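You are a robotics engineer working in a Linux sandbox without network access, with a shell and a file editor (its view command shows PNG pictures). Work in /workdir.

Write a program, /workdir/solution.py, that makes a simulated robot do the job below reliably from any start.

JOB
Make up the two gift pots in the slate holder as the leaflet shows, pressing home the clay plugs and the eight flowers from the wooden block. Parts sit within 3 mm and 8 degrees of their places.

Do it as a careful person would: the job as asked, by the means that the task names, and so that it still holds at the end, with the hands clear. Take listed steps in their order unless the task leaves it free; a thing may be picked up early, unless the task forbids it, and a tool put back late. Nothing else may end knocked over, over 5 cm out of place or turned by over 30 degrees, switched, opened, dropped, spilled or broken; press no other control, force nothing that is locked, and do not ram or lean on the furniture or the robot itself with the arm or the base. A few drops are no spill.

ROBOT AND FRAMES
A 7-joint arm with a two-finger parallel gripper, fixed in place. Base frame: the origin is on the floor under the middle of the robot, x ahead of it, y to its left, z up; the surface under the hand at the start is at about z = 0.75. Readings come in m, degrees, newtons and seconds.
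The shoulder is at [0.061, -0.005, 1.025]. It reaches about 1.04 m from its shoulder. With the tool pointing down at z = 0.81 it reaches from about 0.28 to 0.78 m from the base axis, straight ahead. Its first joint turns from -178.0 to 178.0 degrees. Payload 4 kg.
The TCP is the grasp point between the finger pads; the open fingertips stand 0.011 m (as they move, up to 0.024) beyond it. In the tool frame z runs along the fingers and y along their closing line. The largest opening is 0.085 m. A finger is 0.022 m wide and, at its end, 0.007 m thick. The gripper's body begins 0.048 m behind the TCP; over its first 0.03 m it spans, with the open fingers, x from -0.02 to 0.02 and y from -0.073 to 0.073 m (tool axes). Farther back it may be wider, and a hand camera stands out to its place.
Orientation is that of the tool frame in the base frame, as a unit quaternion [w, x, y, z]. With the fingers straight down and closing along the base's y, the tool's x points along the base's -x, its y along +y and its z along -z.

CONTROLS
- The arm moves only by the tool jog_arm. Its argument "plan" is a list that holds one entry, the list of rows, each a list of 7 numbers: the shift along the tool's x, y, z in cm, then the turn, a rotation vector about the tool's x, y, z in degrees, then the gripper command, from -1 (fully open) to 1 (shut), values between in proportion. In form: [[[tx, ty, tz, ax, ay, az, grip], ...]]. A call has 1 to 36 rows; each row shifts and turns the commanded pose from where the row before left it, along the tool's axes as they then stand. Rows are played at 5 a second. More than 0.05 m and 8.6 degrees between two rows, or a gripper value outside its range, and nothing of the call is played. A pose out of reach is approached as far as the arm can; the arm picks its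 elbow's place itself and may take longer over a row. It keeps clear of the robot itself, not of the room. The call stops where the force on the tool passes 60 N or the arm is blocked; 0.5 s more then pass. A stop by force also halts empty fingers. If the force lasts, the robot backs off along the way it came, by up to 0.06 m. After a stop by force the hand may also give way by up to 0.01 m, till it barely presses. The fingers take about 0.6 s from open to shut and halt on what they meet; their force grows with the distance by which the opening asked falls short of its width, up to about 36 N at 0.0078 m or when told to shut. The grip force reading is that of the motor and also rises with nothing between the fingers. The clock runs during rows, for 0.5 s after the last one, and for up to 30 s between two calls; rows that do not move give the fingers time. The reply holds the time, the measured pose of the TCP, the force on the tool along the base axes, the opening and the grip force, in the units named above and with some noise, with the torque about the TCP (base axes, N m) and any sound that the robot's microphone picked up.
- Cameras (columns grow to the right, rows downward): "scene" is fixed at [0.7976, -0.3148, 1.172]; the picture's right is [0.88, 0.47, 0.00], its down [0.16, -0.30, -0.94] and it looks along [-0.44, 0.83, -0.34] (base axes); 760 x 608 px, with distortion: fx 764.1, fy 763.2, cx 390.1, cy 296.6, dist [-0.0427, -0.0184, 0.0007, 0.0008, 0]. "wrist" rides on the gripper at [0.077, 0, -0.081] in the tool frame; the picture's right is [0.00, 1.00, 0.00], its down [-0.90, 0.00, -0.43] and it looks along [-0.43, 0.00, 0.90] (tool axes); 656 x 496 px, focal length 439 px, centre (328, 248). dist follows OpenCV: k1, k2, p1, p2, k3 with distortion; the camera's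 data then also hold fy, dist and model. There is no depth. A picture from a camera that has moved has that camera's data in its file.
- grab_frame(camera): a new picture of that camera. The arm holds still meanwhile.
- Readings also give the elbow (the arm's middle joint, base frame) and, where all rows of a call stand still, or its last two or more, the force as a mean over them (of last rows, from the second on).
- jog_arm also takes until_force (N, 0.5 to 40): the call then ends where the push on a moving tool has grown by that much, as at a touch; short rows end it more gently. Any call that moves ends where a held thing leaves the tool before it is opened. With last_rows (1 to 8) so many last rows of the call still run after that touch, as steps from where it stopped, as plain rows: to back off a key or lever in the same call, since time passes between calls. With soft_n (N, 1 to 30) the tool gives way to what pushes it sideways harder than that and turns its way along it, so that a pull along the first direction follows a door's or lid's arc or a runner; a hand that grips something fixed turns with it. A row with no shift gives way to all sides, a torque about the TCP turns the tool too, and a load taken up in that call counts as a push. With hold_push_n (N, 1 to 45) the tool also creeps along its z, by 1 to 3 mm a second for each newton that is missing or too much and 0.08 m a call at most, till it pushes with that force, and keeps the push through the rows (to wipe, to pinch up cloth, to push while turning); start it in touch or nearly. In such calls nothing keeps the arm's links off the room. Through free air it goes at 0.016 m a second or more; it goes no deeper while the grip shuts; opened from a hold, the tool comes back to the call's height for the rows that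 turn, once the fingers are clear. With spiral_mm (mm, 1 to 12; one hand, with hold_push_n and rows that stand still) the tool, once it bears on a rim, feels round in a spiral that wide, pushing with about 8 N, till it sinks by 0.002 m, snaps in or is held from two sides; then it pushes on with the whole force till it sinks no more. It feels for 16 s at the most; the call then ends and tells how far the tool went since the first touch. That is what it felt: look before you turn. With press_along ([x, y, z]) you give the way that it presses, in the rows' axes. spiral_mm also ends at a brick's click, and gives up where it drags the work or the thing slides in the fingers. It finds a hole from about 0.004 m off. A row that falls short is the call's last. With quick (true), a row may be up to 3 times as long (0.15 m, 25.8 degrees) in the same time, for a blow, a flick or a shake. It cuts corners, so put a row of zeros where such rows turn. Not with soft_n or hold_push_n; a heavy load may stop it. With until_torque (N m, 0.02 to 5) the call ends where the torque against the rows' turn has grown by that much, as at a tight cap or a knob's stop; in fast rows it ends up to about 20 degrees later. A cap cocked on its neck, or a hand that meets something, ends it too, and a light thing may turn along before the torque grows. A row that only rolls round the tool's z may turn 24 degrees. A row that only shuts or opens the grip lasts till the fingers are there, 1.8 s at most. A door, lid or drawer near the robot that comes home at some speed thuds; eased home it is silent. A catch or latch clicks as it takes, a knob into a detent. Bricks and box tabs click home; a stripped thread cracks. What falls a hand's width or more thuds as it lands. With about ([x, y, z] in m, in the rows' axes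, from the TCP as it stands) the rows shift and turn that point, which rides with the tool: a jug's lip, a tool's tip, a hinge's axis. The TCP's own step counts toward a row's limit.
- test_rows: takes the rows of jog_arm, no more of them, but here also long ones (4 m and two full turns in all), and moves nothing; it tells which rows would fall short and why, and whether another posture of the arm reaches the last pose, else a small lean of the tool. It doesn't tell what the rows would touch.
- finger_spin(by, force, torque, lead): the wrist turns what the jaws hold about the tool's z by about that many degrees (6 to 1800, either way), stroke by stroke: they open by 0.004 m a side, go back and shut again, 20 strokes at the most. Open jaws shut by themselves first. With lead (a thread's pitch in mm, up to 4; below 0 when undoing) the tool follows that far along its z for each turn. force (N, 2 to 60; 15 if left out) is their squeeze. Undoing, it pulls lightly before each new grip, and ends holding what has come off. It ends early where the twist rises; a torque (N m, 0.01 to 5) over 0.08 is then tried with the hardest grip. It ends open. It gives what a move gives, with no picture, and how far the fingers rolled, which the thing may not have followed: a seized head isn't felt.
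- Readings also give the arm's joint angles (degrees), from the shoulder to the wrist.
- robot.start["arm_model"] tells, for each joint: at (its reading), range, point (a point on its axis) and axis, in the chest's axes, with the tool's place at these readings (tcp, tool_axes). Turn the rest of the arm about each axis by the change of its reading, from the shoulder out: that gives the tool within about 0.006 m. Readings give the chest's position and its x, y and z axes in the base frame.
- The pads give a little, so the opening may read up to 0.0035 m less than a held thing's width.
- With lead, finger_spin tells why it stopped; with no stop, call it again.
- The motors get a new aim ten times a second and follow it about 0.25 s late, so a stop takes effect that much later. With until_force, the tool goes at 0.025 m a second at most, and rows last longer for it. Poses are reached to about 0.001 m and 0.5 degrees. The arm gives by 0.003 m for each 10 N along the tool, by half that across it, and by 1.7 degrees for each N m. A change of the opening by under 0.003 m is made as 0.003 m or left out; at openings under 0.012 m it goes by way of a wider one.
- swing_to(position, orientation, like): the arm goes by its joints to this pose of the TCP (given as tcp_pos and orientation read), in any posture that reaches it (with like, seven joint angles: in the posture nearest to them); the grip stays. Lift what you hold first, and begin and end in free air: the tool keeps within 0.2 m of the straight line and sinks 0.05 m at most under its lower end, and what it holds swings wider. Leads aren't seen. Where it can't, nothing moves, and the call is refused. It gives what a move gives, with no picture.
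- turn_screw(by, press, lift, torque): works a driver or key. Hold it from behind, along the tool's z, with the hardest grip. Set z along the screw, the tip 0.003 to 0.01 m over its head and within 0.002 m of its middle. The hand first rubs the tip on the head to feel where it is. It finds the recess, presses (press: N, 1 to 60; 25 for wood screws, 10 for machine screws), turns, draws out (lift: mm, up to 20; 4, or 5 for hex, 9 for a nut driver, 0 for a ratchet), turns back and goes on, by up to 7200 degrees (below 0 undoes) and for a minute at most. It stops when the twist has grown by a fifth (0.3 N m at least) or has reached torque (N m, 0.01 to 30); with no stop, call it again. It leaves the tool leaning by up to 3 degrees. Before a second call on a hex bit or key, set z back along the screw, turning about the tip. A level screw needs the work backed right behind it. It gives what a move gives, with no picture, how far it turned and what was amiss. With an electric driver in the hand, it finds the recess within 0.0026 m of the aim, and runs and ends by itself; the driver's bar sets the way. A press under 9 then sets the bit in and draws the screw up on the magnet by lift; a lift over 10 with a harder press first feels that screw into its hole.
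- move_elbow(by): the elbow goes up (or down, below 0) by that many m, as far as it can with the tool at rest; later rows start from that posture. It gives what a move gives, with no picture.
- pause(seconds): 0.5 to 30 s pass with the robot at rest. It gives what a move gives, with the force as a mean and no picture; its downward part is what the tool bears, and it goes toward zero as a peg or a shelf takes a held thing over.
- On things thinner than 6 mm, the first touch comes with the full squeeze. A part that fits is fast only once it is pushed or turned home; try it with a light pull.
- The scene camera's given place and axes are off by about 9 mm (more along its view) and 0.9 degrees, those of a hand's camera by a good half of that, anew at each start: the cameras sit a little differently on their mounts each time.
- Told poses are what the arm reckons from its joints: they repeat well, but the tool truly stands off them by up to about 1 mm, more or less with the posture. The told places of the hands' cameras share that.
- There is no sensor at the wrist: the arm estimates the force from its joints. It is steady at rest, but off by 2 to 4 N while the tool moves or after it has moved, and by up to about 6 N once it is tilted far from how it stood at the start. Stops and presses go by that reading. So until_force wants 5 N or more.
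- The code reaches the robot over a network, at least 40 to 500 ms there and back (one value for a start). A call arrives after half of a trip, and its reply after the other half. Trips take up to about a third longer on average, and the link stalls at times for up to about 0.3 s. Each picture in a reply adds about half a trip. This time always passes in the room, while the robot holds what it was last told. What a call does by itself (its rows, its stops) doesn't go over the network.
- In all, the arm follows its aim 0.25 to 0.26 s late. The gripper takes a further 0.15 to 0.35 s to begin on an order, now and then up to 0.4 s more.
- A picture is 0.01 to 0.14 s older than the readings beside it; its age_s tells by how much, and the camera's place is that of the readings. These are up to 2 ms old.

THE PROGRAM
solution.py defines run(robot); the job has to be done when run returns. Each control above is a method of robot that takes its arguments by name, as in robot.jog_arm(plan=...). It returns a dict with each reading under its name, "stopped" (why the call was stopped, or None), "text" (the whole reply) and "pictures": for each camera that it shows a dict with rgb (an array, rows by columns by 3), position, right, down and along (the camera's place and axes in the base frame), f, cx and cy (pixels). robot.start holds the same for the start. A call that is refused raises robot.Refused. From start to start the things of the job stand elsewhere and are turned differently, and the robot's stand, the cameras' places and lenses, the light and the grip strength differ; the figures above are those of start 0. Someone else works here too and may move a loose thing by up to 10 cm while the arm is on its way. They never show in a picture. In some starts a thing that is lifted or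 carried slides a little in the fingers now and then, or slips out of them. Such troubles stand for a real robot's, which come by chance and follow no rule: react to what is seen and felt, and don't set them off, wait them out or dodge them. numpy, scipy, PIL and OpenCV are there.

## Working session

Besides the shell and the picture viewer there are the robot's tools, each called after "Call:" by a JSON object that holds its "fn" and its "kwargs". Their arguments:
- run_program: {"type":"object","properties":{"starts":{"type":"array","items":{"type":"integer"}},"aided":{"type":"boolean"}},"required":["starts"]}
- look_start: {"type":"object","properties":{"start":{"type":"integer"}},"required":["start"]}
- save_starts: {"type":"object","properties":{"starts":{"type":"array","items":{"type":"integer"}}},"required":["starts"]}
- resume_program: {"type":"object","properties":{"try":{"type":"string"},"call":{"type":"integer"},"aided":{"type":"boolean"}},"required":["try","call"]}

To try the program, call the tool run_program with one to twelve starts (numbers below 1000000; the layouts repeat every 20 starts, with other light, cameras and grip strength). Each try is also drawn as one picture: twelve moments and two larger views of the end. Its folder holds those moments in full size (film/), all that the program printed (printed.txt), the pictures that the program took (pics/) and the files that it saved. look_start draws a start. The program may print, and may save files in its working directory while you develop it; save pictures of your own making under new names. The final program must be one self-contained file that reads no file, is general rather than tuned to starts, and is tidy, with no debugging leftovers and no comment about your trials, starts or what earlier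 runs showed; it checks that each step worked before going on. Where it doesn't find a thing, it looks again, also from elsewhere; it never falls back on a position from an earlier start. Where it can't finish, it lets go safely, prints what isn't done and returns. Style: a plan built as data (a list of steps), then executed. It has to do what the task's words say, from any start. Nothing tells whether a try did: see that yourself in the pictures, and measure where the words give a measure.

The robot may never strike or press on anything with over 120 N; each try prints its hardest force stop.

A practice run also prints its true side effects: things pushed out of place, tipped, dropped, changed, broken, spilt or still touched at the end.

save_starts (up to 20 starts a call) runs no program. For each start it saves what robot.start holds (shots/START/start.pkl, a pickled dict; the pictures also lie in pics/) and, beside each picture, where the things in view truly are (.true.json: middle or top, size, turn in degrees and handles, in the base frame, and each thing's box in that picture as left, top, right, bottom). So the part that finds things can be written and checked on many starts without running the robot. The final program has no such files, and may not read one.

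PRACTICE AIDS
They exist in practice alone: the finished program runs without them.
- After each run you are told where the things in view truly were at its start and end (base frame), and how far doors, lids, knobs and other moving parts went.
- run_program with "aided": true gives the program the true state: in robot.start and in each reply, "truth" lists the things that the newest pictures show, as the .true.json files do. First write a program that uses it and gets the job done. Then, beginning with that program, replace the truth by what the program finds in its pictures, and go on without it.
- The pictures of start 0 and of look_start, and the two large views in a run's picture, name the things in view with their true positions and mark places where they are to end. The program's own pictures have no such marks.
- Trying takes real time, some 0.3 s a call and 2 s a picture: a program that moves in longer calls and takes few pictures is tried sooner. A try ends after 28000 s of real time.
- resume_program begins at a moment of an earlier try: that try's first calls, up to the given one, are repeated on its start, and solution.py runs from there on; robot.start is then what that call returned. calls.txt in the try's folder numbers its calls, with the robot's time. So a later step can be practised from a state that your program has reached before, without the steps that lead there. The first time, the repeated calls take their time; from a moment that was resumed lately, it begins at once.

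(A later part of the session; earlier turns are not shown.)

```bash
cd /workdir; cat src/e_job.py src/z_debug.py; cat util.py
```

```text
# ---------------------------------------------------------------- the work

HEADINGS = range(0, 360, 15)
SAFE_GAP = 0.012  # the room that the hand likes to have round it


class Worker:
    """Carries out the steps of the plan."""

    def __init__(self, robot):
        self.robot, self.arm, self.bench = robot, Arm(robot), Bench()
        self.held, self.hold = None, None  # the part in the fingers, and its pose in the tool frame

    # ---- getting about

    def choose(self, options, width, without=None, standoff=0.0):
        """Of (tool pose, cost) pairs, the cheapest that is within reach and leaves the hand room."""
        obstacles = self.bench.obstacles(without) if self.bench.poses else np.zeros((0, 3))
        priced = [(T, cost + abs(roll_of(T)) / 200 + abs(roll_of(T) - roll_of(self.arm.at)) / 200) for T, cost in options]
        choice, least = None, np.inf
        for T, cost in sorted(priced, key=lambda option: option[1]):
            if cost < least and within_reach(T) and within_reach(raised(T, standoff)):
                cost += 8 * max(0, 1 - clearance(T, width, obstacles) / SAFE_GAP)
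                choice, least = (T, cost) if cost < least else (choice, least)
        if choice is None:
            raise Setback("out of reach")
        debug("choose", choice[:3, 3], "roll", roll_of(choice), "lean", 180 - tilt_of(choice), "gap", clearance(choice, width, obstacles))  #DBG
        return choice

    def travel(self, goal):
        """Up, across and down, with the hand and its load clear of all that stands near the way."""
        arm = self.arm
        load = [apply(self.hold, self.held.shape.body)] if self.held else []
        points = np.vstack(finger_boxes(arm.width) + HAND_BOXES + load)
        hang = max(-(points @ T[2, :3]).min() for T in (arm.at, goal))
        z = self.bench.highest_between(arm.at[:3, 3], goal[:3, 3]) + hang + 0.015
        start, end = (at_height(T, max(z, T[2, 3])) for T in (arm.at, goal))
        if not arm.move(start, start, end, end, goal):
            raise Setback("the arm was stopped on its way")
        if norm(arm.at[:3, 3] - goal[:3, 3]) > 0.004:
            arm.move(goal)

    def vantage(self, eyes, target):
        """A tool pose that puts the camera at one of the eyes, the first preferred, with the target well in view."""
        options = []
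        for rank, eye in enumerate(eyes):
            for heading in HEADINGS:
                R = hand_down(heading, 25)
                sight = (R @ TOLD_MOUNT[:3, :3]).T @ (target - eye)
                options.append((pose(eye - R @ TOLD_MOUNT[:3, 3], R), rank + 4 * max(0, sight[1] / sight[2] - 0.15)))
        return self.choose(options, OPEN)

    def above(self, spot, height):
        """A tool pose for looking down on a spot, from as nearly overhead as the arm can."""
        out = np.r_[spot[:2] - SHOULDER[:2], 0]
        eyes = [SHOULDER + unit(out) * r for r in np.linspace(norm(out), 0.5, 6)]
        return self.vantage([np.r_[eye[:2], BOARD_TOP + height] for eye in eyes], np.r_[spot[:2], BOARD_TOP])

    def look_from(self, tool):
        self.travel(tool)
        return self.look()

    def look(self):
        """A picture in which the part in the fingers has been checked, and then blanked out."""
        view = self.arm.look()
        if self.held:
            self.check_hold(view)
            view.hide(apply(view.tool @ self.hold, self.held.shape.body))
        return view

    def seek(self, part):
        """Look for a part where it was last, then from places all over the board."""
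        bench = self.bench
        last = [bench.poses[part][:3, 3]] if part in bench.poses else []
        lookouts = apply(bench.board, grid((-0.18, -0.36, 0.05, 0.27), (-0.06, 0.1), [0]))
        for spot in last + sorted(lookouts, key=lambda p: norm(p - last[0]) if last else 0):
            if bench.find(part, [self.look_from(self.above(spot, 0.48 if self.held else 0.4))]):
                return
        raise Setback(f"the {part.name} is not to be seen")

    # ---- the first look round

    def survey(self):
        """Find the board and all that stands on it. The scene camera points roughly at the work."""
        arm, bench = self.arm, self.bench
        scene = self.robot.start["pictures"]["scene"]
        eye, along = np.array(scene["position"]), np.array(scene["along"])
        ahead = bearing(eye + along * (0.9 - eye[2]) / along[2] - SHOULDER)
        arm.calibrate()
        arm.move(at_height(arm.at, 1.16))
        views = []
        for offset in (-25, 0, 25, 50, -50):
            tool = self.above(SHOULDER + turn("z", ahead + offset) @ [0.55, 0, 0], 0.55)
            if not views:
                arm.raise_elbow(tool)
            views.append(self.look_from(tool))
            if len(views) >= 3 and bench.find_board(views):
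                break
        else:
            raise Setback("the board is not to be seen")
        parts = (HOLDER, BLOCK, BLUE_POT, GREEN_PLUG, BROWN_PLUG, WHITE_POT)
        for part in [part for part in parts if not bench.find(part, views)]:
            self.seek(part)
        self.survey_rack()
        if len(bench.rack) < len(RACK):
            raise Setback("not all flowers are to be seen")

    def survey_rack(self):
        while not self.bench.confirm(BLOCK, view := self.look_from(self.above(self.bench.poses[BLOCK][:3, 3], 0.4))):
            self.seek(BLOCK)
        self.bench.read_rack(view)

    def face_holder(self):
        """The holder's front is the side with the lettering; left and right are as seen from there."""
        bench, seen = self.bench, []
        for sideways in (0, 0.1, -0.1):
            for _ in range(2):
                holder = bench.poses[HOLDER] = bench.poses[HOLDER] @ pose(rotation=turn("z", 180))
                eyes = apply(holder, [(sideways, -0.042 - slope * h, h) for slope in (0.48, 0.38) for h in (0.4, 0.32, 0.25)])
                view = self.look_from(self.vantage(eyes, holder[:3, 3]))
                if not bench.confirm(HOLDER, view):
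                    self.seek(HOLDER)
                    continue
                seen.append((bench.poses[HOLDER], lettering(view, bench.poses[HOLDER])))
                debug("lettering", seen[-1][1])  #DBG
                if seen[-1][1] > 0.25:
                    return
        raise Setback("the holder's lettering is not to be seen")

    # ---- taking and letting go

    def grasp_for(self, part):
        """The tool pose that takes a pot or plug by its waist."""
        T = self.bench.poses[part]
        waist, axis = apply(T, part.waist * UP), T[:3, 2]
        if tilt_of(T) < 20:
            depth = 0.013 if part.shape is POT else 0.005
            options = [(holding(waist, hand_down(heading, tilt), part.width, depth), tilt / 8)
                       for heading in HEADINGS for tilt in (0, 12, 20, 28, 36)]
        else:
            options, waist = [], apply(T, 0.046 * UP)
            for heading, tilt in grid(bearing(axis) + np.array([0, 180]), span(48, 4)):
                grasp = holding(waist, hand_down(heading, tilt), part.width, 0.012)
                stood = pose(BOARD_TOP * UP, aligning(axis, UP) @ T[:3, :3]) @ inverse(T) @ grasp
                if apply(stood, np.vstack(HAND_BOXES))[:, 2].min() > BOARD_TOP + 0.025:
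                    options.append((grasp, abs(tilt) / 30))
        return self.choose(options, min(part.width + 0.022, OPEN), part, 0.07)

    def close_on(self, part, T, grasp):
        """Go down to the grasp and shut the fingers on the part at pose T."""
        arm = self.arm
        arm.move(backed(grasp, 0.05))
        if arm.feel_toward(grasp, 8) > 0.005:
            raise Setback(f"something is in the way to the {part.name}")
        arm.open_to(0)
        arm.wait()
        if abs(arm.width - part.width) > 0.004:
            raise Setback(f"the fingers did not get the {part.name}")
        self.held, self.hold = part, inverse(arm.at) @ T
        self.hold[1, 3] -= apply(self.hold, part.waist * UP)[1]

    def pick(self, part):
        """Take a pot or plug, standing or lying, after a fresh look at it."""
        bench = self.bench
        self.arm.open_to(OPEN)
        for _ in range(4):
            if bench.confirm(part, self.look_from(raised(self.grasp_for(part), 0.07))):
                grasp = self.grasp_for(part)
                self.arm.open_to(min(part.width + 0.022, OPEN))
                self.close_on(part, bench.poses[part], grasp)
                del bench.poses[part]
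                self.arm.move(raised(self.arm.at, 0.02), step=0.01)
                return
            self.seek(part)
        raise Setback(f"the {part.name} does not stay in sight")

    def check_hold(self, view):
        """See that the part is still in the fingers, and how it sits there now."""
        part, T = self.held, view.tool @ self.hold
        if abs(self.arm.width - part.width) > 0.005:
            self.bench.poses[part], self.held = at_height(T, BOARD_TOP), None
            raise Setback(f"the {part.name} slipped out of the fingers")
        if part in FLOWERS:
            tip = self.bench.stem_tip(view, part, T)
            if tip is not None:
                head, ray = apply(T, part.waist * UP) - view.camera[:3, 3], view.ray(tip)
                far = head @ ray + np.sqrt(max(0, part.waist ** 2 - norm(np.cross(head, ray)) ** 2))
                T = turned(T, apply(T, part.waist * UP), aligning(T[:3, 2], head - far * ray))
        else:
            slides = grid(span(0.006, 0.001), [0], span(0.012, 0.001)) @ view.tool[:3, :3].T
            T, _ = best_near(part.shape, T, slides, span(12, 3), [view], 3, view.tool[:3, 1], coarse=True)
            T, score = fit(part.shape, T, [view], LOOSE, (10, 6, 4, 3, 2))
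            debug_fit(self.bench, part, T, score, view)  #DBG
        debug_hold(self, inverse(view.tool) @ T)  #DBG
        self.hold = inverse(view.tool) @ T

    def let_go(self):
        """Open the fingers and lift them clear. Gives the pose at which the part was left."""
        arm, T = self.arm, self.arm.at @ self.hold
        arm.open_to(min(self.held.width + 0.016, OPEN))
        arm.wait()
        self.held = None
        arm.move(raised(arm.at, 0.07), step=0.02)
        return T

    def placings(self, foot, spins, yaw=0):
        """Tool poses that stand the held part upright on this point, turned to yaw plus each spin."""
        return [pose(foot, turn("z", yaw + spin)) @ inverse(self.hold) for spin in spins]

    def stand_aside(self):
        """Stand the held pot or plug on a free spot of the board."""
        arm, bench, part = self.arm, self.bench, self.held
        spots = apply(bench.board, grid(span(0.28, 0.04), span(0.12, 0.03), [BOARD.height]))
        room = cdist(spots[:, :2], np.vstack(bench.bodies())[:, :2]).min(axis=1)
        options = [(T, 4 * norm(spot - arm.at[:3, 3]) + 60 * max(0, 0.08 - gap) + 20 * max(0, norm((spot - SHOULDER)[:2]) - 0.62))
                   for spot, gap in zip(spots, room) if gap > 0.045 for T in self.placings(spot, HEADINGS)]
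        goal = self.choose(options, OPEN, standoff=0.08)
        self.look_from(raised(goal, 0.08))
        foot = at_height(arm.at @ self.hold, BOARD_TOP)
        goal = turned(raised(arm.at, BOARD_TOP - (arm.at @ self.hold)[2, 3]), foot[:3, 3], aligning(foot[:3, 2], UP))
        arm.move(raised(goal, 0.065))
        arm.feel_toward(raised(goal, -0.004), 6)
        bench.poses[part] = self.let_go()

    def press(self, limit):
        """Push down in small steps till something snaps home or the force is at its limit."""
        arm = self.arm
        for _ in range(16):
            if arm.snapped or arm.push > limit:
                break
            arm.move(raised(arm.at, -0.0015))
        return arm.snapped or arm.push > limit

    # ---- pots and plugs

    def put_in(self, part, side):
        """Set a pot into a socket, or a plug into the pot there with one hole to the front."""
        arm, bench = self.arm, self.bench
        if part in bench.seated:
            return
        while not self.held:
            self.pick(part)
            if tilt_of(arm.at @ self.hold) > 40:
                self.stand_aside()

        def placing():
            holder = bench.poses[HOLDER]
            foot = apply(holder, SOCKETS[side] + (PLUG_SEAT * UP if part.shape is PLUG else 0))
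            poses = self.placings(foot, (0, 120, 240) if part.shape is PLUG else HEADINGS, yaw_of(holder))
            return self.choose([(raised(T, 0.004), 0) for T in poses], part.width + 0.016, standoff=0.08)

        for _ in range(3):
            if bench.confirm(HOLDER, self.look_from(raised(placing(), 0.08))):
                break
            self.seek(HOLDER)
        else:
            raise Setback("the holder does not stay in sight")
        goal = placing()
        arm.move(raised(goal, 0.05))
        if arm.feel_toward(raised(goal, -0.008), 6) > 0.016:
            raise Setback(f"the {part.name} does not go in")
        T = self.let_go()
        bench.poses[part] = pose(apply(bench.poses[HOLDER], SOCKETS[side] + (PLUG_SEAT * UP if part.shape is PLUG else 0)), turn("z", yaw_of(T)))
        bench.seated[part] = side
        if not self.sits_right(part, self.look()):
            del bench.seated[part]
            raise Setback(f"the {part.name} does not sit right")

    def sits_right(self, part, view):
        bench = self.bench
        if not bench.confirm(part, view, 0.006):
            return False
        T = inverse(bench.poses[HOLDER]) @ bench.poses[part]
        off = T[:3, 3] - SOCKETS[bench.seated[part]] - (PLUG_SEAT * UP if part.shape is PLUG else 0)
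        debug("sits", part.name, off * 1000, wrap(yaw_of(T), 120))  #DBG
        return norm(off[:2]) < 0.003 and abs(off[2]) < 0.005 and (part.shape is POT or abs(wrap(yaw_of(T), 120)) < 4)

    def sight_plug(self, plug, tool_for):
        """Look at a seated plug from the pose that tool_for gives; follow the holder if it has moved."""
        for _ in range(3):
            if self.bench.confirm(plug, self.look_from(tool_for())):
                return
            self.seek(HOLDER)
        raise Setback(f"the {plug.name} does not stay in sight")

    def press_plug(self, plug):
        """Press a plug home with the shut fingers."""
        arm, bench = self.arm, self.bench

        def touching():
            top = apply(bench.poses[plug], HOLES["middle"])
            return self.choose([(holding(top, hand_down(heading, tilt), 0, 0), tilt / 4) for heading in HEADINGS
                                for tilt in (0, 10, 20)], 0, plug, 0.06)

        arm.open_to(0)
        self.sight_plug(plug, lambda: raised(touching(), 0.06))
        goal = touching()
        arm.move(raised(goal, 0.008))
        arm.feel_toward(raised(goal, -0.003), 6)
        home = self.press(32)
        arm.move(raised(goal, 0.06))
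        if not home:
            raise Setback(f"the {plug.name} did not go home")
        self.sits_right(plug, self.look())  #DBG

    # ---- flowers

    def pick_flower(self, flower):
        """Draw a flower of this kind out of the block, holding it by its head."""
        arm, bench = self.arm, self.bench
        opening = flower.width + 0.02
        arm.open_to(opening)
        holes = [hole for hole in bench.rack if bench.rack[hole] is flower]
        if not holes:
            raise Setback(f"no {flower.name} is left in the block")
        hole = holes[0]
        del bench.rack[hole]

        def grasp():
            head = apply(bench.in_rack(hole), flower.waist * UP)
            return self.choose([(holding(head, hand_down(heading, tilt), flower.width, 0.009), tilt / 4)
                                for heading in HEADINGS for tilt in (0, 10, 20)], opening, standoff=0.1)

        try:
            view = self.look_from(raised(grasp(), 0.1))
            if not bench.confirm(BLOCK, view) or bench.has_colour(flower, bench.in_rack(hole), [view]) < 0.5:
                raise Setback(f"the {flower.name} is not where it was")
            self.close_on(flower, bench.in_rack(hole), grasp())
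        except Setback:
            self.recover()
            self.survey_rack()
            raise
        self.arm.look()  #DBG
        arm.move(raised(arm.at, 0.028), step=0.007)
        self.look()

    def plant(self, flower, plug, hole):
        """Bring a flower's stem over its hole by sight, feel it in, and press it home."""
        arm, bench = self.arm, self.bench
        if not self.held:
            self.pick_flower(flower)

        def planting(height):
            """The stem's tip at this height over the hole, the fingers passing between the other flowers."""
            plug_pose = bench.poses[plug]
            mouth = apply(plug_pose, HOLES[hole])
            outward = yaw_of(plug_pose) + bearing(HOLES[hole])
            options = []
            for heading in outward + np.array([0, 180] if hole != "middle" else range(30, 360, 60)):
                R = hand_down(heading)
                stem = R @ self.hold[:3, 2]
                R = turn(np.cross(stem, UP), max(0, angle(stem, UP) - 1.5)) @ R
                options.append((pose(mouth - PLANTED_DEPTH * UP - R @ self.hold[:3, 3], R), 0))
            return raised(self.choose(options, flower.width, plug, 0.06), PLANTED_DEPTH + height)

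        self.sight_plug(plug, lambda: planting(0.05))
        arm.move(planting(0.005), step=0.015)
        for _ in range(4):
            view = self.look()
            if not bench.confirm(plug, view, 0.003):
                raise Setback(f"the {plug.name} has moved")
            error = apply(bench.poses[plug], HOLES[hole]) - (view.tool @ self.hold)[:3, 3]
            debug("aim", error * 1000)  #DBG
            if norm(error[:2]) < 0.0005:
                break
            arm.move(pose(error * [1, 1, 0]) @ arm.at)
        goal = raised(arm.at, error[2] - PLANTED_DEPTH + 0.001)
        for _ in range(3):
            left = arm.feel_toward(goal, 5)
            if left < 0.002 or arm.snapped:
                break
        if left > 0.006 and not arm.snapped:
            raise Setback(f"the {flower.name} does not go in")
        if not self.press(22):
            raise Setback(f"the {flower.name} did not go home")
        debug("depth", (goal[2, 3] - arm.at[2, 3] + PLANTED_DEPTH - 0.001) * 1000)  #DBG
        self.let_go()
        bench.planted[plug, hole] = flower
        view = self.look()
        debug("head", bench.has_colour(flower, bench.in_plug(plug, hole), [view]))  #DBG

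    # ---- after a setback, and at the end

    def recover(self):
        """Come up clear of everything, with the fingers open unless they hold a part."""
        arm = self.arm
        if not self.held and arm.width < OPEN - 0.025:
            arm.open_to(arm.width + 0.02)
        arm.move(at_height(arm.at, max(arm.at[2, 3], 0.95)), step=0.02)

    def finish(self):
        """Put down what is still held, and lift the hand away."""
        self.recover()
        if self.held:
            self.stand_aside()
        self.arm.open_to(OPEN)
        self.look_from(self.above(self.bench.poses[HOLDER][:3, 3], 0.4))


# ---------------------------------------------------------------- the plan

OUTER_HOLES = ("front", "back left", "back right")
PLAN = [
    ("look over the bench", Worker.survey, ()),
    ("find the holder's front", Worker.face_holder, ()),
    ("white pot into the left socket", Worker.put_in, (WHITE_POT, "left")),
    ("blue pot into the right socket", Worker.put_in, (BLUE_POT, "right")),
    ("green plug into the white pot", Worker.put_in, (GREEN_PLUG, "left")),
    ("press the green plug home", Worker.press_plug, (GREEN_PLUG,)),
    ("brown plug into the blue pot", Worker.put_in, (BROWN_PLUG, "right")),
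    ("press the brown plug home", Worker.press_plug, (BROWN_PLUG,)),
    *[(f"bunny tail into the green plug, {hole}", Worker.plant, (BUNNY_TAIL, GREEN_PLUG, hole)) for hole in OUTER_HOLES],
    *[(f"statice into the brown plug, {hole}", Worker.plant, (STATICE, BROWN_PLUG, hole)) for hole in OUTER_HOLES],
    ("cotton boll into the green plug, middle", Worker.plant, (COTTON_BOLL, GREEN_PLUG, "middle")),
    ("straw flower into the brown plug, middle", Worker.plant, (STRAW_FLOWER, BROWN_PLUG, "middle")),
]
TRIES = 3


def carry_out(worker, name, action, arguments):
    for _ in range(TRIES):
        try:
            debug("=====", name)  #DBG
            action(worker, *arguments)
            return True
        except Setback as setback:
            print(f"{name}: {setback}")
            debug("SETBACK", setback)  #DBG
            worker.recover()
    return False


def run(robot):
    worker, steps = Worker(robot), list(PLAN)
    while steps and carry_out(worker, *steps[0]):
        steps.pop(0)
    carry_out(worker, "clear the hand", Worker.finish, ())
    print("Not done: " + "; ".join(name for name, *_ in steps) if steps else "Both gift pots are made up.")


import pickle, time
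np.set_printoptions(precision=4, suppress=True, linewidth=200)
DBG = dict(calls=0, pics=[], f=None, truth=[], t0=time.time())
def debug(*a):
    if DBG['f'] is None: DBG['f'] = open('debug.txt', 'w', buffering=1)
    def f(x):
        if isinstance(x, (float, np.floating)): return '%.3g' % x
        if isinstance(x, list): return '[' + ' '.join(f(y) for y in x) + ']'
        if isinstance(x, np.ndarray): return str(np.round(x, 4) if np.abs(x).max() < 1.3 else np.round(x, 1))
        return str(x)
    print(DBG['calls'], *[f(x) for x in a], file=DBG['f'])
def debug_reply(arm):
    r = arm.reply
    if r is not arm.robot.start: DBG['calls'] += 1
    extra = [l[:70] for l in r['text'].split('\n') if not l.startswith(('t:', 'tcp_pos', 'orientation', 'wrist_', 'gripper_', 'joint', 'elbow', 'chest', 'mean force', 'truth'))]
    debug('  jog', '%.0f' % r['t'], np.round(arm.at[:3, 3] * 1000, 1), 'F', np.round(r['wrist_force'], 1).tolist(), 'w', arm.width * 1000, 'J3', r['joint angles'][2], 'J7', r['joint angles'][6], *extra)
def debug_picture(arm, reply):
    DBG['calls'] += 1; DBG['truth'] = reply.get('truth') or []
    with open('views.pkl', 'ab') as f: pickle.dump((DBG['calls'], arm.mount, arm.width, DBG['truth']), f)
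def near_truth(part, c):
    key = {'slate holder': 'slate', 'flower block': 'flower block', 'white pot': 'white gift', 'blue pot': 'blue gift', 'green plug': 'green clay', 'brown plug': 'brown clay'}.get(part.name, 'wired ' + part.name)
    ts = [t for t in DBG['truth'] if t['name'].startswith(key)]
    return min(ts, key=lambda t: norm(c - t['centre'])) if ts else None
def debug_fit(bench, part, T, score, view):
    c = middle(part.shape, T); t = near_truth(part, c)
    debug('fit', part.name, c, 'yaw %.1f tilt %.1f' % (yaw_of(T), tilt_of(T)), 'score', score, *(('err', np.round((c - t['centre']) * 1000, 1).tolist(), wrap(yaw_of(T) - t['yaw'], 60), t['tilt']) if t else ()))
def debug_tip(view, olive, guess, tip, gain):
    debug('tip', guess, tip - guess, 'gain', gain)
def debug_hold(w, H):
    p = w.held; c = middle(p.shape, w.arm.at @ H); t = near_truth(p, c)
    debug('hold', p.name, np.round(H[:3, 3] * 1000, 1).tolist(), 'change', np.round((H[:3, 3] - w.hold[:3, 3]) * 1000, 1).tolist(), angle(H[:3, 2], w.hold[:3, 2]),
          *(('truth in hand', np.round(apply(inverse(w.arm.at), t['centre']) * 1000, 1).tolist(), 'mine', np.round(middle(p.shape, H) * 1000, 1).tolist(), 'tilt', t['tilt']) if t else ()))
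import cv2, numpy as np
def sheet(ims, path, cols=3, scale=1.0):
    ims=[cv2.resize(i,None,fx=scale,fy=scale,interpolation=cv2.INTER_AREA if scale<1 else cv2.INTER_CUBIC) for i in ims]
    h=max(i.shape[0] for i in ims); w=max(i.shape[1] for i in ims)
    rows=(len(ims)+cols-1)//cols
    out=np.zeros((rows*h,cols*w,3),np.uint8)
    for k,i in enumerate(ims):
        if i.ndim==2: i=np.dstack([i]*3)
        out[k//cols*h:k//cols*h+i.shape[0],k%cols*w:k%cols*w+i.shape[1]]=i
    cv2.imwrite(path,out[:,:,::-1])
import glob, json
def pics(run, cam='wrist'):
    out=[]
    for f in sorted(glob.glob(f'runs/{run}/pics/*_{cam}.png')):
        p=json.load(open(f[:-4]+'.json')); p={k:(np.array(v) if isinstance(v,list) else v) for k,v in p.items()}
        p['rgb']=cv2.imread(f)[:,:,::-1].copy(); p['n']=int(f.split('/')[-1].split('_')[0]); out.append(p)
    return out
def truth(start):
    T={}
    for c in ['scene','wrist']:
        for t in json.load(open(f'shots/{start%20}/pics/000_{c}.true.json'))['things']: T.setdefault(t['name'],{})[tuple(t['centre'])]=t
    return {k:list(v.values()) for k,v in T.items()}
import pickle
def log(run):
    return pickle.load(open(f'runs/{run}/log.pkl','rb'))
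def things(L):
    T={}
    for l in L:
        for t in l[2]: T.setdefault(t['name'],{})[tuple(t['centre'])]=t
    return {k:list(v.values()) for k,v in T.items()}
```

```bash
cd /workdir; grep -v "  jog" runs/010_start33/debug.txt | cut -c1-220 | head -230
```

```text
0 ===== look over the bench
0 mount 0.937 [ 0.0073 -0.0003 -0.0085]
1 choose [ 0.5719 -0.057   1.2029] roll 6.35 lean 25 gap 0.445
3 choose [0.5459 0.1705 1.2029] roll -4.33 lean 25 gap 0.445
5 choose [0.4304 0.3576 1.2029] roll 1.01 lean 25 gap 0.445
7 board [0.479  0.1035 0.7481] 89.7 0.508
7 find slate holder [0.85 0.4 0.364]
7 find flower block [0.796 0.465 0.342]
7 find blue pot [0.897 0.312 0.0807]
7 find green plug [0.854]
7 find brown plug [0.863 0.863 0.208]
7 find white pot [0.898 0.896 0.281]
7 choose [ 0.4434 -0.1387  1.0529] roll 4.89 lean 25 gap 0.256
9 fit flower block [ 0.4767 -0.1481  0.7696] yaw 89.7 tilt 0.0 score 0.855 err [1.7 -0.1 -1.4] -0.302 0
9 rack [cot sta bun sta str bun sta bun]
9 ===== find the holder's front
9 choose [ 0.1405 -0.0373  1.0496] roll 84.9 lean 25 gap 0.292
12 fit slate holder [0.3845 0.0541 0.7708] yaw -75.1 tilt 0.1 score 0.874 err [2.5 1.1 -3.2] -0.12 0
12 lettering 0.881
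12 ===== white pot into the left socket
13 choose [0.459  0.3918 0.8087] roll 0.519 lean 0.000115 gap 0.0553
15 fit white pot [0.4574 0.39   0.7851] yaw -0.0 tilt 0.0 score 0.916 err [0.4 -1 -0.9] 15 0
15 choose [0.4574 0.39   0.8104] roll 0.536 lean 0.000115 gap 0.0569
21 choose [0.3714 0.1044 0.8216] roll -4.1 lean 0.139 gap 0.0219
23 fit white pot [0.3718 0.1033 0.8763] yaw -29.9 tilt 0.3 score 0.747 err [0.8 -0.7 -0.7] 15.1 0
23 hold white pot [0 0.1 51.6] change [0.1 0.1 -0.2] 0.131 truth in hand [-0.1 0.1 24] mine [-0 0 24.7] tilt 0
23 fit slate holder [0.3829 0.0528 0.7723] yaw -74.9 tilt 0.1 score 0.866 err [0.9 -0.2 -1.7] 0.0961 0
23 choose [0.3695 0.103  0.8228] roll -3.75 lean 0.235 gap 0.0216
29 fit white pot [0.369  0.1021 0.7949] yaw -30.0 tilt 0.0 score 0.93 err [0 -0.9 -1.1] 15 0
29 sits white pot [ 0.8032 -0.5587  0.7865] 44.9
29 ===== blue pot into the right socket
30 choose [0.322  0.3838 0.811 ] roll 4.32 lean 0.000115 gap 0.0576
32 fit blue pot [0.3204 0.3823 0.7851] yaw -0.0 tilt 0.0 score 0.884 err [0.4 -0.7 -0.9] -13 0
32 choose [0.3204 0.3822 0.8105] roll 4.26 lean 0.000115 gap 0.057
38 choose [0.3963 0.0026 0.8237] roll -0.337 lean 0.253 gap 0.0184
40 fit blue pot [0.3974 0.0023 0.8774] yaw -59.6 tilt 0.3 score 0.778 err [0.4 -0.7 -0.6] -12.6 0
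40 hold blue pot [0 0.1 52.3] change [-0.1 -0.1 -0.1] 0.0867 truth in hand [0.2 0 25.3] mine [0 0 25.4] tilt 0
40 fit slate holder [0.3826 0.0527 0.7722] yaw -74.9 tilt 0.1 score 0.749 err [0.6 -0.3 -1.8] 0.0796 0
40 choose [0.3961 0.0024 0.8235] roll -0.34 lean 0.173 gap 0.0184
46 fit blue pot [0.3965 0.0021 0.7945] yaw -60.1 tilt 0.0 score 0.931 err [0.5 0.1 -1.5] -13.1 0
46 sits blue pot [0.5341 0.3337 0.4359] 14.8
46 ===== green plug into the white pot
47 choose [0.4792 0.2533 0.8228] roll -1.14 lean 0.000115 gap 0.0644
49 fit green plug [0.4777 0.2521 0.7871] yaw 59.1 tilt 0.0 score 0.802 err [0.7 0.1 -0.9] -0.872 0
49 choose [0.4777 0.2521 0.8252] roll -1.12 lean 0.000115 gap 0.0669
55 choose [0.369  0.1029 0.844 ] roll -2.81 lean 0.164 gap 0.00433
57 fit green plug [0.3681 0.1019 0.8835] yaw 45.7 tilt 0.8 score 0.578 err [0.1 -0.1 -0.5] -0.323 0
57 hold green plug [-0.2 -0.4 67.5] change [-0.4 -0.3 0.1] 0.541 truth in hand [-0.2 0.2 38.8] mine [-0.5 -0.2 39.1] tilt 0
57 fit slate holder [0.3828 0.0525 0.773 ] yaw -74.9 tilt 0.0 score 0.791 err [0.8 -0.5 -1] 0.065 0
57 choose [0.3701 0.103  0.845 ] roll -3 lean 0.704 gap 0.00445
63 fit green plug [0.3697 0.1022 0.803 ] yaw 44.9 tilt 0.0 score 0.818 err [0.7 0.2 -1] -0.0918 0
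63 sits green plug [0.5347 0.2106 1.1432] -0.157
63 ===== press the green plug home
64 choose [0.3697 0.1022 0.8555] roll -3.27 lean 0.000115 gap 0.0172
66 fit green plug [0.3698 0.1022 0.803 ] yaw 44.9 tilt 0.0 score 0.811 err [0.8 0.2 -1] -0.119 0
66 choose [0.3698 0.1022 0.8556] roll -3.26 lean 0.000115 gap 0.0172
76 fit green plug [0.3703 0.1018 0.8019] yaw 44.9 tilt 0.0 score 0.809 err [0.3 -0.2 -0.1] -0.142 0
76 sits green plug [ 1.1495  0.6606 -0.011 ] -0.207
76 ===== brown plug into the blue pot
77 choose [0.5991 0.1643 0.8231] roll -1.95 lean 0.000115 gap 0.0387
79 fit brown plug [0.5972 0.1633 0.787 ] yaw 11.6 tilt 0.0 score 0.824 err [0.2 -0.7 -1] -0.408 0
79 choose [0.5972 0.1633 0.8252] roll -1.91 lean 0.000115 gap 0.0411
85 choose [0.3964 0.0025 0.8436] roll 48.2 lean 0.237 gap 0.00355
87 fit brown plug [0.3958 0.0012 0.8848] yaw 45.6 tilt 0.4 score 0.663 err [-0.2 -0.8 -1.2] 0.604 0
87 hold brown plug [-0.8 -0.3 66.6] change [-0.7 -0.1 0.5] 0.542 truth in hand [-0.6 0.3 37.3] mine [-1.1 -0.1 38.2] tilt 0
87 fit slate holder [0.3829 0.0521 0.7726] yaw -75.0 tilt 0.1 score 0.709 err [0.9 -0.9 -1.4] -0.0137 0
87 choose [0.3973 0.0031 0.8435] roll 47.6 lean 0.67 gap 0.00396
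93 fit brown plug [0.3962 0.0021 0.8035] yaw 45.3 tilt 0.0 score 0.88 err [0.2 0.1 -0.5] 0.263 0
93 sits brown plug [-0.2 -0.1  2.1] 0.277
93 ===== press the brown plug home
94 choose [0.3962 0.0021 0.856 ] roll 14.6 lean 0.000115 gap 0.0176
96 fit brown plug [0.3963 0.0018 0.8035] yaw 45.1 tilt 0.0 score 0.883 err [0.3 -0.2 -0.5] 0.0943 0
96 choose [0.3963 0.0018 0.856 ] roll 14.7 lean 0.000115 gap 0.0177
105 fit brown plug [0.398  0.0023 0.8028] yaw 45.0 tilt 0.0 score 0.895 err [2 0.3 0.8] 0.00592 0
105 sits brown plug [0.  1.6 1.4] 0.0196
105 ===== bunny tail into the green plug, front
106 choose [ 0.4515 -0.178   0.8391] roll 9.45 lean 0.000115 gap 0.0218
108 fit flower block [ 0.4759 -0.1478  0.77  ] yaw 89.6 tilt 0.0 score 0.683 err [0.9 0.2 -1] -0.422 0
108 choose [ 0.4506 -0.1776  0.8395] roll 9.45 lean 0.000115 gap 0.0218
115 tip [329.6 258.1] [1.3 8.2] gain 18.1
115 hold bunny tail [-3.8 0.6 76.2] change [-3.4 0.6 -0.1] 3.19 truth in hand [-1.8 -0.1 38.3] mine [-1.6 0.3 39.8] tilt 2
115 choose [0.3819 0.0901 0.8917] roll -60.9 lean 2.13 gap 0.0453
117 tip [330.9 265.2] [ 0. -2.] gain 22.1
117 hold bunny tail [-2.4 0.6 76.3] change [1.4 0 0.1] 1.32 truth in hand [-1 0.1 38.1] mine [-1 0.3 39.9] tilt 1
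117 fit green plug [0.3706 0.1014 0.8019] yaw 45.1 tilt 0.1 score 0.868 err [0.6 -0.6 -0.1] 0.0701 0
117 choose [0.3824 0.0901 0.8921] roll -60.5 lean 0.841 gap 0.0456
119 tip [330.9 262.3] [-0.7  2.1] gain 20.9
119 hold bunny tail [-2.9 0.4 76.3] change [-0.5 -0.3 -0] 0.529 truth in hand [-1.2 0.6 38.7] mine [-1.2 0.1 39.8] tilt 1
119 fit green plug [0.3701 0.1015 0.8017] yaw 50.8 tilt 0.1 score 0.654 err [0.1 -0.5 -0.3] 5.75 0
119 aim [-0.1  2.1 -4.3]
121 tip [330.3 263.3] [1.5 0. ] gain 27.2
121 hold bunny tail [-2.5 1 76.3] change [0.5 0.7 0] 0.75 truth in hand [-1.4 1 37.8] mine [-1 0.4 39.8] tilt 1
121 fit green plug [0.3704 0.1015 0.8022] yaw 44.2 tilt 0.1 score 0.785 err [0.4 -0.5 0.2] -0.846 0
121 aim [-1.1 -0.5 -4. ]
123 tip [331.8 262.4] [-2.8  2. ] gain 21.8
123 hold bunny tail [-2.9 -0.2 76.3] change [-0.5 -1.2 -0] 1.2 truth in hand [-1.1 0 37.8] mine [-1.2 -0.1 39.8] tilt 1
123 fit green plug [0.3703 0.1017 0.8023] yaw 44.7 tilt 0.1 score 0.774 err [0.3 -0.3 0.3] -0.313 0
123 aim [ 0.  -1.1 -3.8]
125 tip [329.  263.3] [1.4 1. ] gain 24.2
125 hold bunny tail [-2.9 0.4 76.3] change [-0 0.6 -0] 0.576 truth in hand [-1.2 0.3 37.7] mine [-1.2 0.2 39.8] tilt 1
125 fit green plug [0.3705 0.1016 0.8021] yaw 44.7 tilt 0.1 score 0.777 err [0.5 -0.4 0.1] -0.302 0
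125 aim [ 0.2  0.3 -3.9]
129 depth 14.8
133 head 1
133 ===== bunny tail into the green plug, back left
134 choose [ 0.5011 -0.118   0.8396] roll -15 lean 0.000115 gap 0.0169
136 fit flower block [ 0.4756 -0.1483  0.7698] yaw 89.7 tilt 0.0 score 0.762 err [0.6 -0.3 -1.2] -0.348 0
136 choose [ 0.5008 -0.1185  0.8394] roll -15 lean 0.000115 gap 0.0169
143 tip [329.  255.5] [-1.9 24.7] gain 4.2
143 hold bunny tail [1 -0.2 75.9] change [-0 0 0] 0.000115 truth in hand [-0 0.2 37.9] mine [0.8 -0.1 39.4] tilt 1
143 choose [0.3551 0.0973 0.8919] roll -3.56 lean 0.000115 gap 0.00521
145 tip [328.9 255.5] [-1.4  6.7] gain 33.3
145 hold bunny tail [-1.7 -0.8 75.9] change [-2.7 -0.6 -0.1] 2.57 truth in hand [0.1 -0.1 38] mine [-0.2 -0.3 39.4] tilt 1
145 fit green plug [0.3702 0.1016 0.8023] yaw 44.0 tilt 0.1 score 0.691 err [0.2 -0.4 0.3] 0.0433 0
145 choose [0.3563 0.0977 0.892 ] roll -4.2 lean 0.92 gap 0.00343
147 tip [327.6 261.2] [-0.02   -1.0027] gain 32
147 hold bunny tail [-0.8 -0.8 75.9] change [0.9 -0 0] 0.866 truth in hand [0.2 -0.6 37.6] mine [0.1 -0.3 39.4] tilt 0
147 fit green plug [0.3701 0.1018 0.8027] yaw 44.4 tilt 0.1 score 0.699 err [0.1 -0.2 0.7] 0.419 0
147 aim [-1.3  1.6 -4.3]
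149 tip [327.6 259.3] [0. 2.] gain 32.3
149 hold bunny tail [-1.3 -0.8 75.9] change [-0.5 0 -0] 0.459 truth in hand [-0.1 -0.7 37.9] mine [-0.1 -0.3 39.4] tilt 0
149 fit green plug [0.3706 0.1018 0.803 ] yaw 44.4 tilt 0.1 score 0.681 err [0.6 -0.2 1] 0.432 0
149 aim [ 0.8 -0.1 -4.4]
151 tip [327.6 260.3] [-0.0009 -0.0466] gain 32.5
151 hold bunny tail [-0.8 -0.8 75.9] change [0.5 -0 0] 0.469 truth in hand [-0.1 -0.6 37.9] mine [0.1 -0.3 39.4] tilt 0
151 fit green plug [0.3704 0.1018 0.8028] yaw 44.4 tilt 0.1 score 0.686 err [0.4 -0.2 0.8] 0.363 0
151 aim [-0.8 -0.4 -4.6]
153 tip [327.6 259.2] [0. 2.] gain 32.3
153 hold bunny tail [-1.3 -0.8 75.9] change [-0.5 0 -0] 0.45 truth in hand [-0.4 0.4 38] mine [-0.1 -0.3 39.4] tilt 0
153 fit green plug [0.3704 0.1018 0.803 ] yaw 44.4 tilt 0.1 score 0.695 err [0.4 -0.2 1] 0.407 0
153 aim [ 0.7 -0.  -4.5]
158 depth 15.2
162 head 1
162 ===== bunny tail into the green plug, back right
163 choose [ 0.4008 -0.1179  0.8393] roll 4.08 lean 0.000115 gap 0.0218
165 fit flower block [ 0.4711 -0.148   0.7701] yaw 89.7 tilt 0.0 score 0.715 err [-3.9 -1 -0.9] -0.297 0
165 choose [ 0.3962 -0.1177  0.8395] roll 4.29 lean 0.000115 gap 0.0218
172 tip [329.8 256.5] [-6.9 -1.1] gain 16.9
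172 hold bunny tail [0.9 -2.8 77] change [1 -2.9 -0.1] 2.9 truth in hand [3.6 -1.3 39.3] mine [0.4 -1.1 40.5] tilt 2
172 choose [0.3755 0.1155 0.8939] roll 54.3 lean 1.24 gap 0.00371
174 tip [322.9 254.5] [ 1.3 -3.8] gain 32.8
174 hold bunny tail [3.2 -2.3 77] change [2.3 0.5 -0.1] 2.19 truth in hand [3.1 -1.4 39.6] mine [1.4 -0.9 40.5] tilt 1
174 fit green plug [0.3701 0.1024 0.8025] yaw 44.6 tilt 0.1 score 0.728 err [0.1 0.4 0.5] -0.382 0
174 choose [0.3737 0.1179 0.8934] roll -126 lean 2.09 gap 0.00563
176 tip [324.2 249.6] [ 0.8 14. ] gain 10.4
176 hold bunny tail [-3 -2 77] change [-6.2 0.3 0] 5.75 truth in hand [4.4 -0.6 38.9] mine [-1.1 -0.8 40.5] tilt 2
176 fit green plug [0.3696 0.101  0.8023] yaw 44.9 tilt 0.1 score 0.621 err [-0.4 -1 0.3] -0.0782 0
176 aim [-1.  -6.  -4.2]
178 tip [324.9 262.6] [-21.4 -17.9] gain 4.39
178 hold bunny tail [-3 -2 77] change [0 -0 0] 0.000115 truth in hand [4.4 -0.4 39.5] mine [-1.1 -0.8 40.5] tilt 2
178 fit green plug [0.3699 0.1011 0.802 ] yaw 44.9 tilt 0.1 score 0.606 err [-0.1 -0.9 0] -0.0747 0
178 aim [ 0.3  0.2 -5.2]
181 SETBACK the bunny tail does not go in
182 ===== bunny tail into the green plug, back right
182 choose [0.3746 0.1162 0.8929] roll 54.6 lean 1.88 gap 0.00549
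184 tip [324.8 262.6] [ -1.3 -10.9] gain 33.7
184 hold bunny tail [2.7 -2.6 77] change [5.7 -0.6 -0] 5.33 truth in hand [3.4 -1.3 38.3] mine [1.2 -1 40.5] tilt 1
184 fit green plug [0.3702 0.1025 0.8024] yaw 44.7 tilt 0.1 score 0.713 err [0.2 0.5 0.4] -0.273 0
184 choose [0.3737 0.118  0.8933] roll -126 lean 1.93 gap 0.00549
186 tip [323.4 250.6] [ 1.5 13. ] gain 7.24
186 hold bunny tail [-3 -2 77] change [-5.7 0.6 0] 5.33 truth in hand [4 -0.6 39.2] mine [-1.1 -0.8 40.5] tilt 3
186 fit green plug [0.37   0.1013 0.8023] yaw 44.8 tilt 0.1 score 0.613 err [-0 -0.7 0.3] -0.246 0
186 aim [-0.6 -5.3 -5.6]
188 tip [324.9 262.6] [-1.5 -8.9] gain 11.7
188 hold bunny tail [1.8 -2.6 77] change [4.7 -0.7 0] 4.43 truth in hand [3.8 -1.2 38.4] mine [0.8 -1.1 40.5] tilt 3
188 fit green plug [0.3696 0.1014 0.8016] yaw 44.8 tilt 0.1 score 0.666 err [-0.4 -0.6 -0.4] -0.237 0
188 aim [ 0.4  4.  -6.3]
190 tip [323.3 252.7] [ 1.5 13. ] gain 9.14
190 hold bunny tail [-3.9 -2 76.9] change [-5.7 0.6 -0.1] 5.3 truth in hand [3.5 -0.9 39.2] mine [-1.5 -0.8 40.5] tilt 3
190 fit green plug [0.3703 0.1014 0.8022] yaw 44.9 tilt 0.1 score 0.619 err [0.3 -0.6 0.2] -0.0889 0
190 aim [-1.3 -5.1 -5.9]
192 tip [324.8 264.7] [-20.4 -20.9] gain 6.26
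192 hold bunny tail [6.9 -10.5 75.8] change [10.8 -8.5 -1.1] 12.9 truth in hand [3.7 -0.3 39] mine [2.9 -4.3 40.1] tilt 3
192 fit green plug [0.3699 0.1011 0.8023] yaw 44.9 tilt 0.1 score 0.625 err [-0.1 -0.9 0.3] -0.0733 0
192 aim [-5.6 12.4 -6.6]
196 SETBACK the bunny tail does not go in
197 ===== bunny tail into the green plug, back right
197 choose [0.3746 0.1148 0.893 ] roll -125 lean 10.3 gap 0.00504
199 tip [304.3 242.8] [26.2 26.4] gain 5.02
199 hold bunny tail [-5.6 0.3 76.8] change [-12.5 10.9 1] 15.5 truth in hand [1.3 0.5 39.1] mine [-2.2 0.1 40.5] tilt 16
199 fit green plug [0.369  0.1012 0.8019] yaw 44.9 tilt 0.1 score 0.68 err [-0 -1.8 -0.1] -0.121 0
199 choose [0.373  0.1162 0.8928] roll 54.5 lean 3.81 gap 0.00571
201 tip [330.2 268.2] [ 0.7 -1.7] gain 23.2
201 hold bunny tail [-4.3 0.6 76.9] change [1.2 0.3 0.1] 1.19 truth in hand [1 0.9 38.9] mine [-1.7 0.3 40.5] tilt 4
201 fit green plug [0.3695 0.1025 0.8018] yaw 45.6 tilt 0.1 score 0.658 err [0.5 -0.5 -0.2] 0.639 0
201 aim [-1.3 -0.6 -4.6]
203 tip [330.9 265.5] [0.0125 1.0075] gain 23.6
203 hold bunny tail [-4.3 0.6 76.9] change [0 0 0] 0.0105 truth in hand [0.2 0.1 38.7] mine [-1.7 0.3 40.5] tilt 4
203 fit green plug [0.3693 0.1025 0.8016] yaw 45.6 tilt 0.1 score 0.725 err [0.3 -0.5 -0.4] 0.63 0
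203 aim [ 0.  -0.  -4.7]
207 depth 14.5
211 head 1
211 ===== statice into the brown plug, front
212 choose [ 0.4959 -0.1782  0.838 ] roll 7.23 lean 0.000115 gap 0.0175
214 fit flower block [ 0.4758 -0.1479  0.7696] yaw 89.6 tilt 0.0 score 0.793 err [0.8 -0.9 -1.4] -0.406 0
214 choose [ 0.5005 -0.1781  0.8376] roll 7.01 lean 0.000115 gap 0.0175
221 tip [329.8 260.2] [1.8 9.9] gain 13.4
221 hold statice sprig [-5.1 1 75] change [-4.2 0.8 -0.2] 4.06 truth in hand [-2.7 0.6 39.1] mine [-2.5 0.4 41.1] tilt 1
221 choose [ 0.4097 -0.0092  0.8918] roll -43.5 lean 2.87 gap 0.046
223 tip [331.6 269.1] [ 0.1 -2.9] gain 24.5
223 hold statice sprig [-3.2 1 75.1] change [1.8 0 0.1] 1.76 truth in hand [-1.7 0.3 39.9] mine [-1.7 0.4 41.2] tilt 2
223 fit brown plug [0.3975 0.0007 0.8026] yaw 45.2 tilt 0.0 score 0.93 err [1.5 -1.3 0.6] 0.202 0
223 choose [ 0.4097 -0.0108  0.8917] roll -43 lean 1.18 gap 0.0457
225 tip [331.7 265.2] [0.7514 0.0325] gain 24.5
225 hold statice sprig [-2.8 1.3 75.2] change [0.5 0.3 0] 0.53 truth in hand [-1.8 0.5 39.6] mine [-1.5 0.6 41.2] tilt 1
225 fit brown plug [0.3967 0.0015 0.8031] yaw 45.0 tilt 0.0 score 0.706 err [0.7 -0.5 1.1] 0.0486 0
225 aim [-1.7  3.1 -4.6]
227 tip [332.5 264.2] [-0.8  2. ] gain 19.8
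227 hold statice sprig [-3.2 1 75.1] change [-0.5 -0.3 -0] 0.532 truth in hand [-1.7 0.9 39.8] mine [-1.7 0.4 41.2] tilt 1
227 fit brown plug [0.3973 0.001  0.8032] yaw 44.7 tilt 0.0 score 0.833 err [1.3 -1 1.2] -0.285 0
227 aim [-0.1 -1.  -4.8]
229 tip [331.7 265.2] [0.0111 1.016 ] gain 19.7
229 hold statice sprig [-3.2 1 75.1] change [0 0 -0] 0.0099 truth in hand [-1.6 0.5 39.8] mine [-1.7 0.4 41.2] tilt 1
229 fit brown plug [0.3973 0.001  0.8033] yaw 45.0 tilt 0.0 score 0.753 err [1.3 -1 1.3] 0.00335 0
229 aim [ 0.2  0.1 -4.8]
235 depth 16.9
239 head 0.923
239 ===== statice into the brown plug, back left
240 choose [ 0.4005 -0.1774  0.8375] roll -32.5 lean 0.000115 gap 0.0321
242 fit flower block [ 0.4757 -0.1482  0.7699] yaw 89.7 tilt 0.1 score 0.843 err [0.7 -1.2 -1.1] -0.328 0
242 choose [ 0.4005 -0.1777  0.8379] roll -32.4 lean 0.000115 gap 0.0321
249 tip [329.7 259.2] [-0.   7.4] gain 3.88
249 hold statice sprig [-0.2 0.1 74.8] change [0 0 0] 0.000115 truth in hand [-0.8 -0 39] mine [-0.1 0 40.8] tilt 1
249 choose [ 0.383  -0.0027  0.8919] roll 15.5 lean 0.000115 gap 0.00307
251 tip [329.7 259.3] [-0.7  6.3] gain 22.3
251 hold statice sprig [-2.7 -0.2 74.8] change [-2.5 -0.3 -0.1] 2.42 truth in hand [-0.5 0.6 39.7] mine [-1.2 -0.1 40.8] tilt 1
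251 fit brown plug [0.3975 0.0016 0.8029] yaw 43.4 tilt 0.0 score 0.802 err [1.5 -0.4 0.9] -0.559 0
251 choose [ 0.3842 -0.0017  0.8916] roll 13.7 lean 1.07 gap 0.00161
253 tip [329.  264.6] [-0.0038 -1.0337] gain 23.6
253 hold statice sprig [-1.8 -0.2 74.8] change [0.9 -0 0] 0.894 truth in hand [-1.2 -0.4 39.1] mine [-0.8 -0.1 40.8] tilt 0
```

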